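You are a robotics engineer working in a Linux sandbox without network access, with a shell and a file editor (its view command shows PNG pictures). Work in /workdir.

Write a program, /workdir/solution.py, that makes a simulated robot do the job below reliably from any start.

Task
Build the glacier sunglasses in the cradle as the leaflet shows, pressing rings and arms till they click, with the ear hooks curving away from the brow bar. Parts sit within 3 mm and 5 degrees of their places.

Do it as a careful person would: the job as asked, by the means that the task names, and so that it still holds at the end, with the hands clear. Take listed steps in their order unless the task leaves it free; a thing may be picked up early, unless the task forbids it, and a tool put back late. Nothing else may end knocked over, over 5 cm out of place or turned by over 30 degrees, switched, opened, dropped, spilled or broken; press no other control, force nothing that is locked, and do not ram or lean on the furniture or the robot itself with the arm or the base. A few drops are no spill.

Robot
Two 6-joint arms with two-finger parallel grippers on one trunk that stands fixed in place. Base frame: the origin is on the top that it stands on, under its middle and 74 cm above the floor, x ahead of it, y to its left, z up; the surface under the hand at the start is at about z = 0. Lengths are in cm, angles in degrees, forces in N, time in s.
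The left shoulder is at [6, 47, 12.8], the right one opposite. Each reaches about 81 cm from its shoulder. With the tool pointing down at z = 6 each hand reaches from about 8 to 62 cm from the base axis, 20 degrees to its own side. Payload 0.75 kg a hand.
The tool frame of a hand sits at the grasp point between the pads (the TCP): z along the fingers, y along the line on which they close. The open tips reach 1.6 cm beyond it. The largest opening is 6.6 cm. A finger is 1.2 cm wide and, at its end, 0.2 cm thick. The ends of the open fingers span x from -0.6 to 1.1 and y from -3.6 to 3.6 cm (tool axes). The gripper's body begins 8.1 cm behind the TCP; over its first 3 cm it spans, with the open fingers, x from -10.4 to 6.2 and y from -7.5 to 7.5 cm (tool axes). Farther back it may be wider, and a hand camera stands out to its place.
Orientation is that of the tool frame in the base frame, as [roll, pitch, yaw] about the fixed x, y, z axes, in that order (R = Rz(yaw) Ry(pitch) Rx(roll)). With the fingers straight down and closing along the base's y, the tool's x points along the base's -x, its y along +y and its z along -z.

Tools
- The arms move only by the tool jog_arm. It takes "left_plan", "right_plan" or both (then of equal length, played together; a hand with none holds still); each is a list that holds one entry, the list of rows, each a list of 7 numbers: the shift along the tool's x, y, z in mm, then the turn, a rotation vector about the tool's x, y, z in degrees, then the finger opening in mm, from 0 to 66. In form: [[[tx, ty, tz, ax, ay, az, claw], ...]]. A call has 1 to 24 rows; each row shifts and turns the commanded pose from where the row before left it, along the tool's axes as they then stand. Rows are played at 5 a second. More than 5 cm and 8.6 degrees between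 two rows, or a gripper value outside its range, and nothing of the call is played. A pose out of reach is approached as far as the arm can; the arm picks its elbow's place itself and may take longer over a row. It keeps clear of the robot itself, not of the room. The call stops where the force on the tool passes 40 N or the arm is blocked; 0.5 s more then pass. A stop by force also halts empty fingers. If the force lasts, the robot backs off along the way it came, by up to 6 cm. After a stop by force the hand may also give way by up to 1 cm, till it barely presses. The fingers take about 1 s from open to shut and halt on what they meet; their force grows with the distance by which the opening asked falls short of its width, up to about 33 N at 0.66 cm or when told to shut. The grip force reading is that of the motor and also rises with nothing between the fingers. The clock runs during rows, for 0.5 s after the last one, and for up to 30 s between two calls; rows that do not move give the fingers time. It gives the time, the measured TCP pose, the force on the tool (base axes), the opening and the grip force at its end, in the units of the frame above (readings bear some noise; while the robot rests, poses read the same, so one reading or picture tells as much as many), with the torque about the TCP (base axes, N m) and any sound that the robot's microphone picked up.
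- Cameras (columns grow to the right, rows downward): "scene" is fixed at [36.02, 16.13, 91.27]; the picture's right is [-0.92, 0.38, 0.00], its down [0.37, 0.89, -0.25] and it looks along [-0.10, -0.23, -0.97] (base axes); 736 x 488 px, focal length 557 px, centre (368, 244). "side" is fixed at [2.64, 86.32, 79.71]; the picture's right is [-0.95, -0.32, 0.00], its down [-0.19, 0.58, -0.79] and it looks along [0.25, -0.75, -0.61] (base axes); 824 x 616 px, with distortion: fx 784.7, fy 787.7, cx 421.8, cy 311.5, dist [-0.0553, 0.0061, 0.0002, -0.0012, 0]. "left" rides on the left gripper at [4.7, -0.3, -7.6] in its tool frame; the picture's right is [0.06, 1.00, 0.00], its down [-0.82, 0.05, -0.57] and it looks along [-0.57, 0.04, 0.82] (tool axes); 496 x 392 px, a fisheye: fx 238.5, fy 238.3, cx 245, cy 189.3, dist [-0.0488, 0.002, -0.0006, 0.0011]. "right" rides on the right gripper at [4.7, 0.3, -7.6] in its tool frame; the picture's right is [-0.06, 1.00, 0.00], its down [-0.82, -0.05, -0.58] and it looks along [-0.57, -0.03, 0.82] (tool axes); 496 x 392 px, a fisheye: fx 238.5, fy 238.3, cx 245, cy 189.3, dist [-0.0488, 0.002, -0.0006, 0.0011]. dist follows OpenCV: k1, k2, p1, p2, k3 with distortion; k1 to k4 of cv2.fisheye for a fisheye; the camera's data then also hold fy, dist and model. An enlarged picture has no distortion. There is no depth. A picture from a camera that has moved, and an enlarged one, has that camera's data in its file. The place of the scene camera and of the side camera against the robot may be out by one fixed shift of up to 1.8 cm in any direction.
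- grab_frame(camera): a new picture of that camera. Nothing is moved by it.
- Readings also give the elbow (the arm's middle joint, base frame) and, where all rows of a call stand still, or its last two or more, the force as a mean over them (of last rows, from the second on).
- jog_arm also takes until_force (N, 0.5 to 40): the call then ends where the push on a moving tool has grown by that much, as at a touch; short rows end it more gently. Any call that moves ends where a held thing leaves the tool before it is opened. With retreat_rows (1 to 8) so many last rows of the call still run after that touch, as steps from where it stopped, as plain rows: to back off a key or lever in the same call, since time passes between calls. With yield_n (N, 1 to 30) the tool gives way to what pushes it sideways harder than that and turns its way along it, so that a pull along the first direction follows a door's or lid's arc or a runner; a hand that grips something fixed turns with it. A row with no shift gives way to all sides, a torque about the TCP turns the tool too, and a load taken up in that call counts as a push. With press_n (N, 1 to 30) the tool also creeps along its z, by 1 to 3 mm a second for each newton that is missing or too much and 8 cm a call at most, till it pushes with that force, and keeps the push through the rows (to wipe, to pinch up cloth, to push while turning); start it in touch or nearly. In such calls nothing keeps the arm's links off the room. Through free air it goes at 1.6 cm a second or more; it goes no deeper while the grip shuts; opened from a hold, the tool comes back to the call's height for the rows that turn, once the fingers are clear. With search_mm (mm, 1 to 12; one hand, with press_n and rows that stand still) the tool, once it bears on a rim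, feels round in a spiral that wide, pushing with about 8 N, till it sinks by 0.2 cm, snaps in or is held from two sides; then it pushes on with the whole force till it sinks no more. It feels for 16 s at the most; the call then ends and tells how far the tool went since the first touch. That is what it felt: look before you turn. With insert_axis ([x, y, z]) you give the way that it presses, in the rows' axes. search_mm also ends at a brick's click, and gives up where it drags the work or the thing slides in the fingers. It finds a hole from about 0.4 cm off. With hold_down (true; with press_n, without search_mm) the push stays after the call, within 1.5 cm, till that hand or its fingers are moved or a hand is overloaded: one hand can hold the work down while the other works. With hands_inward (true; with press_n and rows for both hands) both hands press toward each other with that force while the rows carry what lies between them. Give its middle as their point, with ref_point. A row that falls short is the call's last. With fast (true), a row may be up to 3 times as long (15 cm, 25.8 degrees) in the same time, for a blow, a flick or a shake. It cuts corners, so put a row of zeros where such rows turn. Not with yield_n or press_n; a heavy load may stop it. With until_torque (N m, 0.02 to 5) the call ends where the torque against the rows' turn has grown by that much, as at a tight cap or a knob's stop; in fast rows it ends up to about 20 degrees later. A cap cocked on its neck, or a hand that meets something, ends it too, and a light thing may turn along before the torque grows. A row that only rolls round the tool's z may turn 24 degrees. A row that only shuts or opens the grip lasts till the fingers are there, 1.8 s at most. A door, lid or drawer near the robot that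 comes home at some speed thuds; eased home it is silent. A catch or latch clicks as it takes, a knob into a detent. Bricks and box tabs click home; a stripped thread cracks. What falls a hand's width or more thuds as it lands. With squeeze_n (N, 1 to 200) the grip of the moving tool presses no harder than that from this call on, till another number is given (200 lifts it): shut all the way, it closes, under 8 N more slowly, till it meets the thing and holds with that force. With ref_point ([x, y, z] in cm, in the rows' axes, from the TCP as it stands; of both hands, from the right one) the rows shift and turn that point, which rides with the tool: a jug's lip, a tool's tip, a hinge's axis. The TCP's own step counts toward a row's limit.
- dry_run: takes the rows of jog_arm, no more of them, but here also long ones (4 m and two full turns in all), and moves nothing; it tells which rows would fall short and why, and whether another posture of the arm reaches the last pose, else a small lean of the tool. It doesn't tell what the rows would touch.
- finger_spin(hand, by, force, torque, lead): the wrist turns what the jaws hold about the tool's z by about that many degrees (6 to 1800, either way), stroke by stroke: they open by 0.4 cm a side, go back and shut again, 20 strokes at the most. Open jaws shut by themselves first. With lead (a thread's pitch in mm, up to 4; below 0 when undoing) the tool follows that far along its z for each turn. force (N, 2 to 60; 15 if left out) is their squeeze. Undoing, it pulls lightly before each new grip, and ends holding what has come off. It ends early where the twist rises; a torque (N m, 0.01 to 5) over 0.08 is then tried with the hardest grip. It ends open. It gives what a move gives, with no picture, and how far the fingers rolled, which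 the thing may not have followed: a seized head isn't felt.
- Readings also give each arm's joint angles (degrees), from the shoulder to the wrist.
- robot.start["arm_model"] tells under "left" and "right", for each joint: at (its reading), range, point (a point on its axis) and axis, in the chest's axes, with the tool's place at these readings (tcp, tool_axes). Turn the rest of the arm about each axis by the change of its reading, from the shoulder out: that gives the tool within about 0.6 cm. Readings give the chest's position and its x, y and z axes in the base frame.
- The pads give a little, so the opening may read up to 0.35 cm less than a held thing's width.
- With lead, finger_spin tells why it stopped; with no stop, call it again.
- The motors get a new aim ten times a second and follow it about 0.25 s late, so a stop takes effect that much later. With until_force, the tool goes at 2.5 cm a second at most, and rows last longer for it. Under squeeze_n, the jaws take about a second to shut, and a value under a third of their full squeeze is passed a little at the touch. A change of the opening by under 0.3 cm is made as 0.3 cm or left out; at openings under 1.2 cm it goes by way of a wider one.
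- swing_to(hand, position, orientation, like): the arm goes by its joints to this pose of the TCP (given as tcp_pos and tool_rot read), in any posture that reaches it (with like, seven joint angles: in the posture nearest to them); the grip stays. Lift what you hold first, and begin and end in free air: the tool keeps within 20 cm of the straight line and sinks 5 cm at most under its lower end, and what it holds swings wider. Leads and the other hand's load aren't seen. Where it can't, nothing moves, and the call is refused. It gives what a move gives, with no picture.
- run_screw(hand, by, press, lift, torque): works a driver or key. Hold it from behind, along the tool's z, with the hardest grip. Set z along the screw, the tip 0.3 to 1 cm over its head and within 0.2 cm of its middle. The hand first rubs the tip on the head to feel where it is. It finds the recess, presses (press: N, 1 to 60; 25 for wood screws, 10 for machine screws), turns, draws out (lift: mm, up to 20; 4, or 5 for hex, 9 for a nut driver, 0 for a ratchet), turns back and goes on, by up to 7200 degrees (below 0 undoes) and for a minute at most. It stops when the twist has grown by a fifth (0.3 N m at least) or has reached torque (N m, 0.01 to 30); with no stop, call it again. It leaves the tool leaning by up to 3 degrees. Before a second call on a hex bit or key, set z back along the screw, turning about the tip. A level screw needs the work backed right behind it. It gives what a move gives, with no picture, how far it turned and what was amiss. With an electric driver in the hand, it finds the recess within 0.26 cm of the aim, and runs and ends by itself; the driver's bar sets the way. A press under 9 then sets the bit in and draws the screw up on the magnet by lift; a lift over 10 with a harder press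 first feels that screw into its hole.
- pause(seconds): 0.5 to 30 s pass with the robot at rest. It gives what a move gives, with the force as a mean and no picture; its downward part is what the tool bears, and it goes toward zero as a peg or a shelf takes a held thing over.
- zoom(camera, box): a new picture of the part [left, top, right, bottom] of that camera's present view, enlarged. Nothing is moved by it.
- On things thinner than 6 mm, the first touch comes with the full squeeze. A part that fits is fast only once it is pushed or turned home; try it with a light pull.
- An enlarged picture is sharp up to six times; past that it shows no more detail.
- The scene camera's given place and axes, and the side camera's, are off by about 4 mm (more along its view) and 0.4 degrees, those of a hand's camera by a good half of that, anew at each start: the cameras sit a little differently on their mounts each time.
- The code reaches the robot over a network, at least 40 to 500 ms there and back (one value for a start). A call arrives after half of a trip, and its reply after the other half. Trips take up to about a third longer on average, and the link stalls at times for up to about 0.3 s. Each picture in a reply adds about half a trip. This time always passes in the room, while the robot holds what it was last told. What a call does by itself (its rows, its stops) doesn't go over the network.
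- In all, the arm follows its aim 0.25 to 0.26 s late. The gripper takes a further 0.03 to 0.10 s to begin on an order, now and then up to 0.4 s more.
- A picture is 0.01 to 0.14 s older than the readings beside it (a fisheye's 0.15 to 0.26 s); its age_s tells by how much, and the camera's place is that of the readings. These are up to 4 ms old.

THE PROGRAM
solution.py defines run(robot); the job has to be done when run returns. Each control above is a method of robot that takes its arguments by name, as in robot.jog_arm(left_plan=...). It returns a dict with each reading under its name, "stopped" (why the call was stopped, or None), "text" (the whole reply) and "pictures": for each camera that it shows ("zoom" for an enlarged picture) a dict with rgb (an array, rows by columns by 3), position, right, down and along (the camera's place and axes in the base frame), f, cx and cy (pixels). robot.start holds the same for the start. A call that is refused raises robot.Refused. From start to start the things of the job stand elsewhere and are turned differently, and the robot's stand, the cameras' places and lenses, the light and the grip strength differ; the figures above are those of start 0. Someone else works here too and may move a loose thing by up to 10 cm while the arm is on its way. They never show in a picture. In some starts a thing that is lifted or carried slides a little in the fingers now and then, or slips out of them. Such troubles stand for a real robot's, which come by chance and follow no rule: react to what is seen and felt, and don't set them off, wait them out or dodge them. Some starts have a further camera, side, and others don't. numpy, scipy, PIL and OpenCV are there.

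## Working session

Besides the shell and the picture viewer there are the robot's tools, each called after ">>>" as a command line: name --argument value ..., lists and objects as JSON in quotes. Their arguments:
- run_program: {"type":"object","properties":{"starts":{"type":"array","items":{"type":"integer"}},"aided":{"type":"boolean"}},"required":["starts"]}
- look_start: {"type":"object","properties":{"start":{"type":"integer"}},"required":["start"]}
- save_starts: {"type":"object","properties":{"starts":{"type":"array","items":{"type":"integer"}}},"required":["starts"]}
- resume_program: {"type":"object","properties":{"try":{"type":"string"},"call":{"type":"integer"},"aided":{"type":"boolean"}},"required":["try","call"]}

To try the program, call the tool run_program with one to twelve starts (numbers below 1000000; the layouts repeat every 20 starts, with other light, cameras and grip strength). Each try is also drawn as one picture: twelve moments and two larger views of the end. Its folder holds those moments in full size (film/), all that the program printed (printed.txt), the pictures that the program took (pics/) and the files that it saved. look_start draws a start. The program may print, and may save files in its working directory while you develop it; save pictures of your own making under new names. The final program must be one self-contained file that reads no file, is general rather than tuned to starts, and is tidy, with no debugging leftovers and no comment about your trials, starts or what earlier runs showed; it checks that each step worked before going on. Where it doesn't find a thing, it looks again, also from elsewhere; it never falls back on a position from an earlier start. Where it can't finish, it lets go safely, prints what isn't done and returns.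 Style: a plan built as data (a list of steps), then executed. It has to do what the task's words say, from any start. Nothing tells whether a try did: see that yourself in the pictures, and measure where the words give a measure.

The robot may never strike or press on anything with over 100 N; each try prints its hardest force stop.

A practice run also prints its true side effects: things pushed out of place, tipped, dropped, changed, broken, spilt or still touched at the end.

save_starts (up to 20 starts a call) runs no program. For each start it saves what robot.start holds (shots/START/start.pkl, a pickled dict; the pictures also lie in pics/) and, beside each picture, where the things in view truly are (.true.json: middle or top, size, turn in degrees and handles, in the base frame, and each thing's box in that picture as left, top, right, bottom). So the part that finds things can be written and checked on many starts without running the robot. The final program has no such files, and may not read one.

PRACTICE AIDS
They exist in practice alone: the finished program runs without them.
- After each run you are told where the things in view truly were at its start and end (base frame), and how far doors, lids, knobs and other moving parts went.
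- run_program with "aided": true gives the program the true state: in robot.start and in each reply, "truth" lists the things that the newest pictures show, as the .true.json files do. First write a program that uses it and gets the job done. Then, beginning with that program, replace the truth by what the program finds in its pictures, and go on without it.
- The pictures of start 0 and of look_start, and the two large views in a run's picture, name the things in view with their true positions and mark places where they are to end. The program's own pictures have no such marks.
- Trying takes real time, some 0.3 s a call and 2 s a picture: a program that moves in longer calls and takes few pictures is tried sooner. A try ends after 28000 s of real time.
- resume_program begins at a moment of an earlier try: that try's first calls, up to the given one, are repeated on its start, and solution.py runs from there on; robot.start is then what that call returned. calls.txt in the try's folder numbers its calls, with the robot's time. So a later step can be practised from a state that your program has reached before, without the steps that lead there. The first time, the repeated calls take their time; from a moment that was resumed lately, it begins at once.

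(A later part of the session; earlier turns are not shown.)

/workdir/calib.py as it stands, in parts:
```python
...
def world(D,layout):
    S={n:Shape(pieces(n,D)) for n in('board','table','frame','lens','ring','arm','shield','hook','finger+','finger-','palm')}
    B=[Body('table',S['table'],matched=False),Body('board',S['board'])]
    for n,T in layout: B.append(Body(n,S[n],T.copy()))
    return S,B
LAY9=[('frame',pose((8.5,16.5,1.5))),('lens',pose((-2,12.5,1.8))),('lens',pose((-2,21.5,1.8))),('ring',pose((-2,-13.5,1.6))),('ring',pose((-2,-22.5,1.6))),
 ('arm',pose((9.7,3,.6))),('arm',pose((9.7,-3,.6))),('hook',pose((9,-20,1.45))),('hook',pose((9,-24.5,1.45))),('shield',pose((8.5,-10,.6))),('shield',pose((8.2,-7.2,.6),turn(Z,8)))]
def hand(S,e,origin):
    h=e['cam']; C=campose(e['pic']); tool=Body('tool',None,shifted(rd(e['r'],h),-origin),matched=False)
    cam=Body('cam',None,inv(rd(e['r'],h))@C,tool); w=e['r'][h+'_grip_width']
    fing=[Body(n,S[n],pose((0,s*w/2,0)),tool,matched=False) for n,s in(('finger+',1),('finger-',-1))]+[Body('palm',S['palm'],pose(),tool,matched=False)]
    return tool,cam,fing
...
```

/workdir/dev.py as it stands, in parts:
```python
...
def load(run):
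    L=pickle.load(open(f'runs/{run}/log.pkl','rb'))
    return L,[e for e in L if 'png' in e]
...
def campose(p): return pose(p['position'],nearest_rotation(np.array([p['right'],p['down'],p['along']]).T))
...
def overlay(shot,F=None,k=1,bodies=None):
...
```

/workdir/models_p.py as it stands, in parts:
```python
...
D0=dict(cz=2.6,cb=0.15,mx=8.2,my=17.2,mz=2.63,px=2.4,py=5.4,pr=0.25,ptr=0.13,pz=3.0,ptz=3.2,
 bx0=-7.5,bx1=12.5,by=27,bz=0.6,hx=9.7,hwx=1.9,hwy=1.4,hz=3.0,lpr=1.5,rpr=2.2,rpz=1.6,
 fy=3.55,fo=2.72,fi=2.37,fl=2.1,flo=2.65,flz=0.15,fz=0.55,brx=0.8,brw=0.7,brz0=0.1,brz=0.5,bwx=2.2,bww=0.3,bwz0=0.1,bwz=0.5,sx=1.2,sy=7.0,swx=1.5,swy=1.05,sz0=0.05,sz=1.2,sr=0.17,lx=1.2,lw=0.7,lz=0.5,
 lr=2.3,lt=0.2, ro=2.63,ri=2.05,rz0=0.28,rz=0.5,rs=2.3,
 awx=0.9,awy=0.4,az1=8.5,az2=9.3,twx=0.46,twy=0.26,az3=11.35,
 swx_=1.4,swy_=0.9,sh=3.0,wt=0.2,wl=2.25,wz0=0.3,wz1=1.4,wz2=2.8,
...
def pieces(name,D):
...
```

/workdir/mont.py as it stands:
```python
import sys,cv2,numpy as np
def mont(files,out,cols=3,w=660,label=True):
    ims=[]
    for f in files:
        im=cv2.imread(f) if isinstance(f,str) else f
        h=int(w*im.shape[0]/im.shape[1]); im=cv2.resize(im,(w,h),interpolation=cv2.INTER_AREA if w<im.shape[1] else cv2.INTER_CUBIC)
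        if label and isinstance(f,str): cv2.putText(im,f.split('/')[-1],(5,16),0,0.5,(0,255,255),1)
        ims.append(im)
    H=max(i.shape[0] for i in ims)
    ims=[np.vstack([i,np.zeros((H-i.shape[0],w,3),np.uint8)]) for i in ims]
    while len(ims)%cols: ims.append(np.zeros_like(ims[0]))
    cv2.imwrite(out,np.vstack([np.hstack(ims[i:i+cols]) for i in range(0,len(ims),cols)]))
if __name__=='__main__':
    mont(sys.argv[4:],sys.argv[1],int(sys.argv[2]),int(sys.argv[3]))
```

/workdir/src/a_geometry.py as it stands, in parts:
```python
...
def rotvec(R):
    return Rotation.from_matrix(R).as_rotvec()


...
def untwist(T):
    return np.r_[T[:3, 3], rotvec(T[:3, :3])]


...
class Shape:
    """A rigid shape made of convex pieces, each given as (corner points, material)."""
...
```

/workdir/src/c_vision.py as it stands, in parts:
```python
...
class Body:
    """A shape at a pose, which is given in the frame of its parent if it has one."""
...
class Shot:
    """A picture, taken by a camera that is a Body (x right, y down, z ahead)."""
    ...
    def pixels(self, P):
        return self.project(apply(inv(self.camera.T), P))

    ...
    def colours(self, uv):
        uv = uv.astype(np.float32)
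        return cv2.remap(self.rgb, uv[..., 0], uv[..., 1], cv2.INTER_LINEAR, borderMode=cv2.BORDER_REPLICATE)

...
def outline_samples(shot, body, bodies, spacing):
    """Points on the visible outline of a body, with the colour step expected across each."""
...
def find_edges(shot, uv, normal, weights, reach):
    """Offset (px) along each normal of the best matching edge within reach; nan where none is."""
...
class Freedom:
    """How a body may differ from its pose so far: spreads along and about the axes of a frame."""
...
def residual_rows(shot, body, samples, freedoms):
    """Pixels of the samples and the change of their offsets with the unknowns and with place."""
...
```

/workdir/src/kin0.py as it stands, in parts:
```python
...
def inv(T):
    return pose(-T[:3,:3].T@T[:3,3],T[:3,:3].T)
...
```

View /workdir/pics/m1.png

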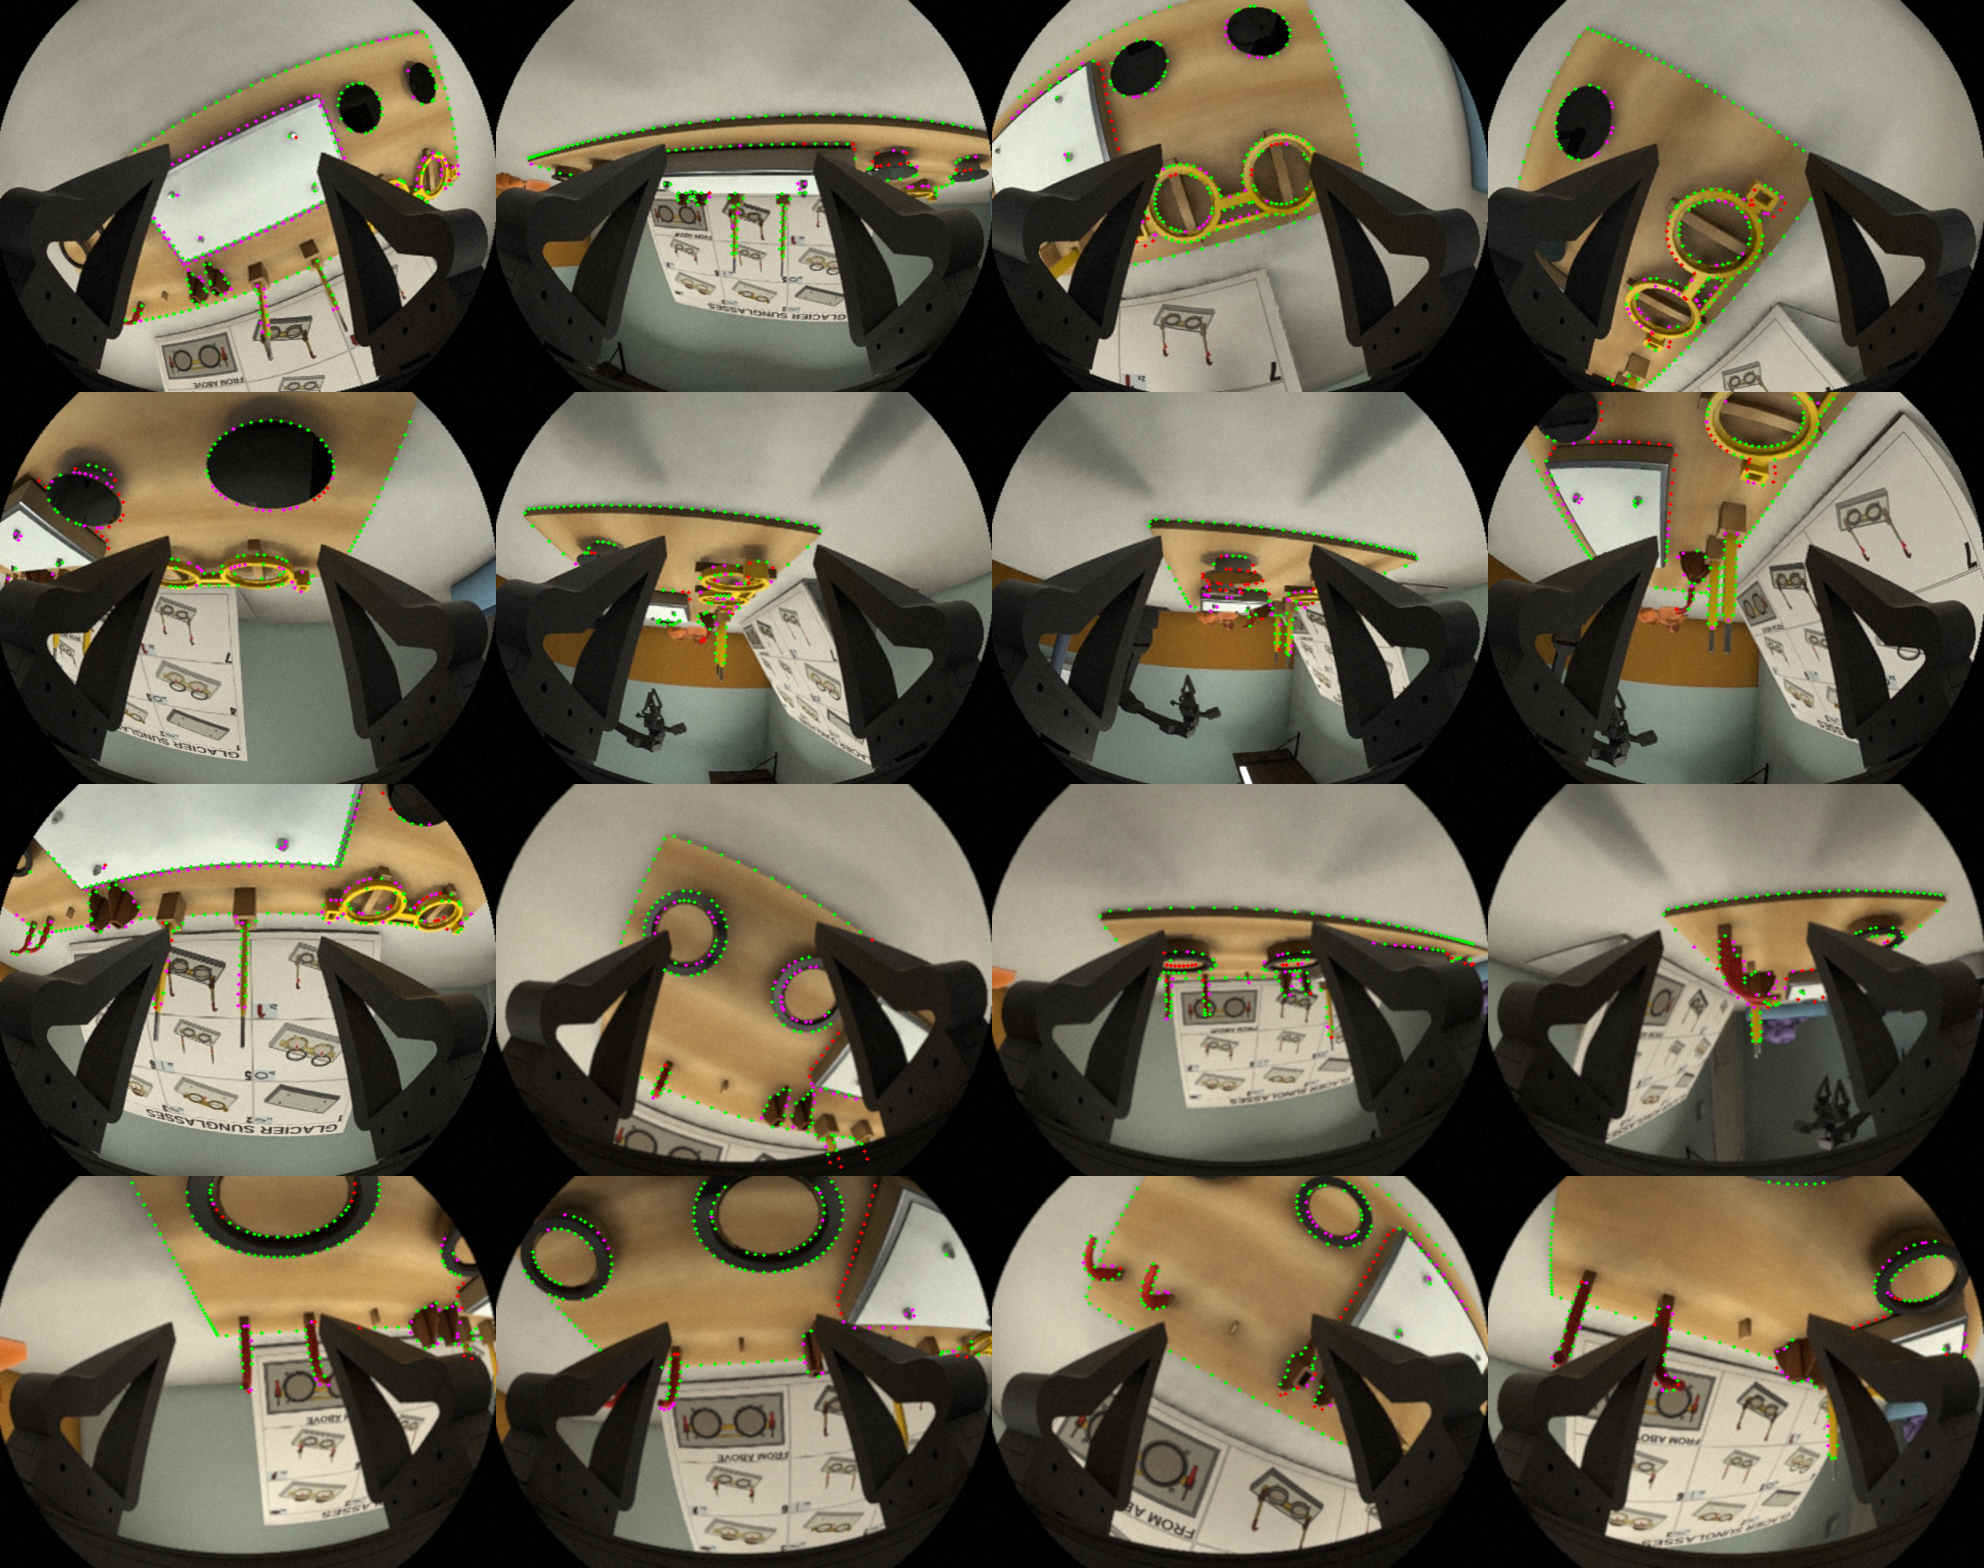

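```bash
cd /workdir; cat > calib2.py <<'EOF'
from calib import *
import sys
def corners(n,D): return np.vstack([v for v,_ in pieces(n,D)])
def solve(D,scenes,free,iters,dsig=0.15,verbose=True):
    """scenes: list of (shots, bodies) ; free: freedoms"""
    keys=[k for k in D if k not in FIX]; Dp=dict(D)
    sigma=np.concatenate([f.sigma for f in free]+[np.full(len(keys),dsig)]); n0=6*len(free)
    prior=np.diag(sigma**-2.); d=np.zeros(len(sigma))
    for it in range(iters):
        names={b.name for _,B in scenes for b in B}
        S={n:Shape(pieces(n,D)) for n in names}
        dC={n:np.array([(corners(n,dict(D,**{k:D[k]+1e-4}))-S[n].corners)/1e-4 for k in keys]) for n in names}
        H,g=prior.copy(),-prior@d; det=[]
        cm=max(0.25*0.7**it,0.03)
        for shots,B in scenes:
            for b in B: b.shape=S[b.name]
            for sh in shots:
                for b in B:
                    if not b.matched: continue
                    sm=outline_samples(sh,b,B,6)
                    if not len(sm['P']): continue
                    uv,J,slope=residual_rows(sh,b,sm,free); px=np.linalg.norm(slope,axis=1)
                    reach=np.clip(cm*px+2,2,40); floor=np.hypot(.45,MODEL_ERROR*px)
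                    miss=np.nan_to_num(find_edges(sh,uv,sm['normal'],sm['weights'],reach),nan=1e3)
                    e,s=sm['edge'],sm['s'][None,:,None]
                    dP=(dC[b.name][:,e[:,0]]*(1-s)+dC[b.name][:,e[:,1]]*s)@b.T[:3,:3].T
                    J=np.hstack([J,np.einsum('knj,nj->nk',dP,slope)])
                    scale=np.maximum(floor,.3*reach*(it<iters-3)); w=(1+(miss/scale/2)**2)**-2/scale**2/4
                    H+=J.T@(w[:,None]*J); g+=J.T@(w*miss); det.append((sh,b,sm,uv,miss,floor))
        d=d+np.linalg.solve(H,g)
        for k,f in enumerate(free): f.set(d[6*k:6*k+6])
        for k,v in zip(keys,d[n0:]): D[k]=Dp[k]+v
        if verbose: print(it,sum((np.abs(x[4])<2.5*x[5]).sum() for x in det),sum(len(x[4]) for x in det))
    sd=np.sqrt(np.diag(np.linalg.inv(H)))[n0:]
    print('  '.join(f'{k}={D[k]:.3f}({s*1000:.0f})' for k,s in zip(keys,sd) if s<.08))
    return Fit({},{},{},det)
FIX={'bx0','by','bz','lt','tz','t1','ty','sz','sh','rz'}
if __name__=='__main__':
    D=dict(D0,fy=3.45,fo=2.65,sy=6.95,sx=1.2)
    L,P=load('006_start9'); S,B=world(D,LAY9); poses=pickle.load(open('poses9.pkl','rb'))
    groups={}
    for i,e in enumerate(P[:56]): groups.setdefault(e['tag'],[]).append(e)
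    scenes=[];free=[];allshots=[]
    for b in B[2:]:
        free.append(Freedom(b,(.2,.2,.1 if b.name in('hook','ring','lens') else .02),(1.5,1.5,5) if b.name in('hook','arm') else (.3,.3,3)))
    for tag,es in groups.items():
        tool,cam,fing=hand(S,es[0],np.array([33,4.7,0])); tool.local=poses[tag]
        shots=[Shot(pic(e),Body('c',None,inv(campose(es[0]['pic']))@campose(e['pic']),cam)) for e in es]
        BB=[b for b in B if not(tag in('shield_top','shield_d','shield_x','hook_x') and b is B[9])]
        scenes.append((shots,BB+fing)); free.append(Freedom(tool,.3,1)); allshots+=shots
    F=solve(D,scenes,free,12)
    for b in B[2:]: print(b.name,b.T[:3,3],np.degrees(rotvec(b.T[:3,:3])))
    json.dump(D,open('D1.json','w')); pickle.dump(([b.T for b in B],[sc[0][0].camera.T for sc in scenes]),open('cal1.pkl','wb'))
    for i,s in enumerate(allshots): cv2.imwrite(f'/tmp/o{i}.png',overlay(s,F))
EOF
time python3 calib2.py; python3 mont.py pics/m1.png 4 496 /tmp/o{3,6,10,13,16,21,23,27,35,38,40,48}.png
```

```text
0 6495 13690
1 9458 14169
2 10099 13764
3 10682 14124
4 10973 14209
5 11297 14242
6 11452 14358
7 11262 13980
8 11369 14325
9 11334 14118
10 11358 14291
11 11269 14195
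cz=2.410(19)  cb=0.245(26)  mx=7.968(7)  my=16.906(17)  mz=2.586(6)  px=2.447(6)  py=5.517(7)  pr=0.291(4)  ptr=0.147(18)  pz=2.930(22)  ptz=3.148(13)  bx1=12.435(7)  hx=9.674(13)  hwx=2.001(26)  hwy=1.606(9)  hz=3.110(14)  lpr=1.391(5)  rpr=2.173(61)  fy=3.604(3)  fo=2.749(3)  fi=2.427(15)  fl=2.083(3)  flo=2.739(3)  flz=0.155(17)  fz=0.483(5)  brx=0.739(15)  brw=0.659(29)  brz0=-0.008(7)  bwx=2.312(8)  bww=0.284(15)  bwz0=0.013(42)  bwz=0.326(7)  sx=0.794(5)  sy=7.059(5)  swx=1.490(9)  swy=0.996(9)  sz0=-0.019(5)  sr=0.185(15)  lx=0.978(66)  lz=0.622(11)  lr=2.223(3)  ro=2.637(3)  ri=2.051(3)  rz0=0.388(18)  rs=2.277(12)  awx=0.882(5)  awy=0.371(10)  az1=8.587(30)  az2=9.374(17)  twx=0.396(18)  twy=0.194(18)  swx_=1.389(26)  swy_=0.895(19)  wt=0.197(19)  wl=2.086(16)  wz0=0.018(11)  wz1=1.026(27)  wz2=2.791(21)  kwx=0.857(8)  kwy=0.653(6)  kz=2.139(23)  kr=0.329(5)  kr2=0.230(5)  kR=2.190(21)  kz0=1.984(25)  kend=0.049(20)
frame [ 8.515 16.519  1.515] [0.02  0.243 0.021]
lens [-2.019 12.508  1.772] [-0.348 -0.022 -0.132]
lens [-2.026 21.504  1.874] [0.518 0.7   0.015]
ring [ -2.021 -13.52    1.593] [-0.043  0.203 -0.101]
ring [ -2.041 -22.529   1.616] [-0.039 -0.085  0.343]
arm [9.735 2.962 0.6  ] [-1.286 -0.028 -0.398]
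arm [ 9.692 -3.002  0.603] [-1.127  0.235  2.028]
hook [  9.117 -20.032   1.504] [-0.026 -1.988  0.14 ]
hook [  9.117 -24.531   1.499] [-0.084 -2.135  0.198]
shield [  8.51  -10.032   0.591] [-0.17   0.052 -0.169]
shield [ 8.186 -7.207  0.577] [-0.012  0.11   8.404]
real	0m33.536s
user	1m2.598s
sys	0m0.703s
```

View /workdir/pics/m1.png

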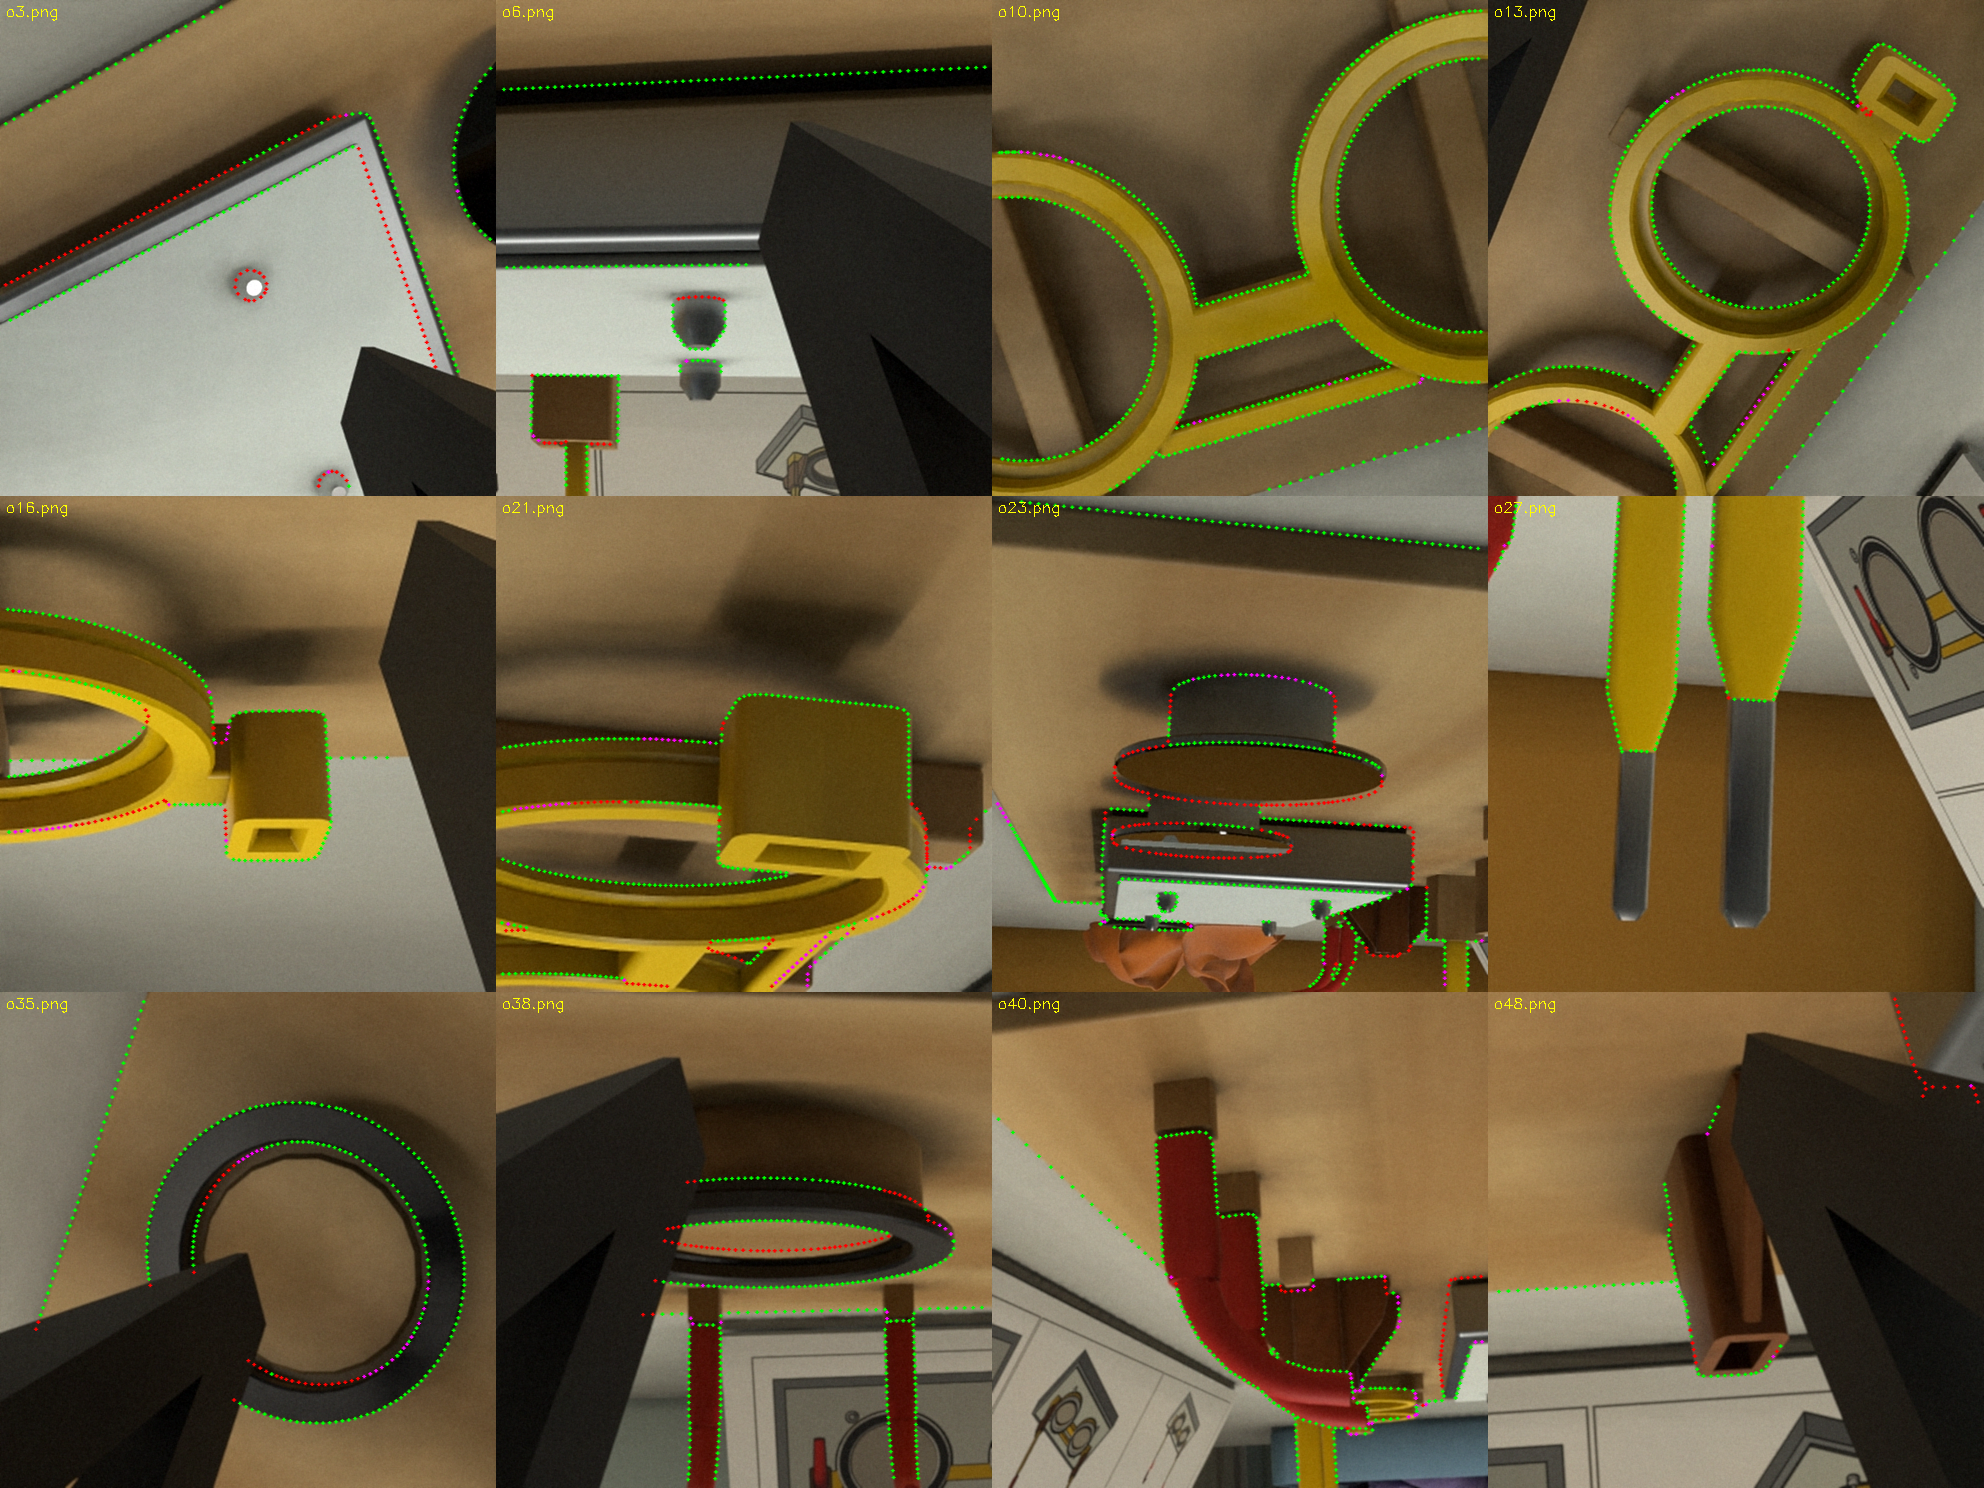

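```bash
cd /workdir; cat > ortho.py <<'EOF'
from calib import *
def ortho(sh,O,u,v,half,n=640,step=0.1,gain=1.0):
    t=np.linspace(-half,half,n); G=np.array(O)+t[None,:,None]*np.array(u)+t[:,None,None]*np.array(v)
    im=np.clip(sh.colours(sh.pixels(G))[:,:,::-1]*gain,0,255).astype(np.uint8).copy(); ov=im.copy()
    for k in range(-int(half/step),int(half/step)+1):
        p=int(round((k*step+half)/(2*half)*(n-1))); c=(255,255,0) if k%5==0 else (200,120,0)
        cv2.line(ov,(p,0),(p,n),c); cv2.line(ov,(0,p),(n,p),c)
        if k%5==0: cv2.putText(im,'%.1f'%(k*step),(p+2,12),0,.4,(255,255,255)); cv2.putText(im,'%.1f'%(k*step),(2,p-2),0,.4,(255,255,255))
    return cv2.addWeighted(im,.75,ov,.25,0)
if __name__=='__main__':
    L,P=load('006_start9'); Ts,Cs=pickle.load(open('cal1.pkl','rb')); tags=list(dict.fromkeys(e['tag'] for e in P))
    def shot(i):
        e=P[i]; e0=[x for x in P if x['tag']==e['tag']][0]
        return Shot(pic(e),Body('c',None,Cs[tags.index(e['tag'])]@inv(campose(e0['pic']))@campose(e['pic'])))
    F=Ts[2][:3,3]
    mont([ortho(shot(12),F+[.8,7.05,1.2],X,Y,1,gain=1.5),ortho(shot(13),F+[2.3,3.6,.6],X,Y,1,gain=1.5),ortho(shot(13),F+[-2.3,3.6,.6],X,Y,1,gain=1.5),
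      ortho(shot(16),F+[-2.75,3.6,0]+[0.6,1.7,0],Y,-Z,1.2,gain=1.5),ortho(shot(38),Ts[6][:3,3]+[-.9,2.2,0],Y,-Z,1,gain=2.2),ortho(shot(48),Ts[11][:3,3]+[0,0,3],X,Y,1,gain=2)],'pics/m1.png',3,640)
EOF
python3 ortho.py; cat > an4.py <<'EOF'
from calib import *
D=json.load(open('D1.json')); D.update(fz=.6,cz=2.5,cb=.2)
for s in (10,12,13):
    L,P=load(f'004_start{s}'); S,B=world(D,LAY9[1:7]); R=[]
    for e in P:
        tool,cam,fing=hand(S,e,np.array([33,-.3,0])); T0=tool.T
        F=fit([Shot(pic(e),cam)],B+fing,[Freedom(tool,.4,2.5)],rounds=9,spacing=5)
        d=untwist(inv(T0)@tool.T); R.append(np.r_[d[:3]*10,np.degrees(d[3:]),sum(F.found.values())/sum(F.sought.values())])
    R=np.array(R); print(s,'mean',R.mean(0),'std',R.std(0),F.spread[tool][:3]*10)
    if s==10: print(R[:16].round(2))
EOF
python3 an4.py
```

```text
10 mean [ 1.297 -3.113 -4.542  0.76  -0.984 -2.429  0.598] std [0.699 1.036 0.806 0.124 0.205 0.143 0.043] [0.436 0.4   0.281]
[[ 1.44 -2.9  -4.58  0.72 -1.06 -2.4   0.59]
 [ 0.42 -2.37 -6.13  0.67 -1.31 -2.4   0.57]
 [ 1.61 -2.5  -4.52  0.82 -1.1  -2.33  0.55]
 [ 1.65 -2.22 -4.5   0.72 -1.05 -2.32  0.55]
 [ 1.44 -2.9  -4.55  0.85 -1.   -2.38  0.56]
 [ 1.33 -2.41 -4.9   0.9  -0.86 -2.4   0.55]
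 [ 1.58 -2.94 -4.42  0.69 -1.06 -2.43  0.55]
 [ 2.58 -2.95 -2.39  0.82 -0.39 -2.45  0.58]
 [ 0.45 -2.89 -4.55  0.87 -0.82 -2.57  0.55]
 [ 2.16 -3.81 -3.96  0.63 -0.89 -2.51  0.63]
 [ 2.76 -4.46 -1.75  0.58 -0.6  -2.77  0.63]
 [ 1.43 -3.32 -4.73  0.87 -1.12 -2.53  0.66]
 [ 1.49 -1.95 -4.82  0.58 -1.24 -2.47  0.68]
 [ 1.41 -2.53 -4.49  0.69 -1.17 -2.46  0.65]
 [ 1.54 -2.27 -4.64  0.67 -1.17 -2.34  0.64]
 [ 0.71 -2.71 -4.63  0.78 -1.02 -2.44  0.61]]
12 mean [ 1.892  3.708  1.119 -1.553  1.286 -1.135  0.628] std [0.557 0.65  0.45  0.167 0.18  0.11  0.034] [0.385 0.359 0.268]
13 mean [-8.649 -6.536  4.428 -3.377 -0.479  2.78   0.615] std [1.388 1.097 0.611 0.425 0.385 0.178 0.049] [0.392 0.411 0.26 ]
```

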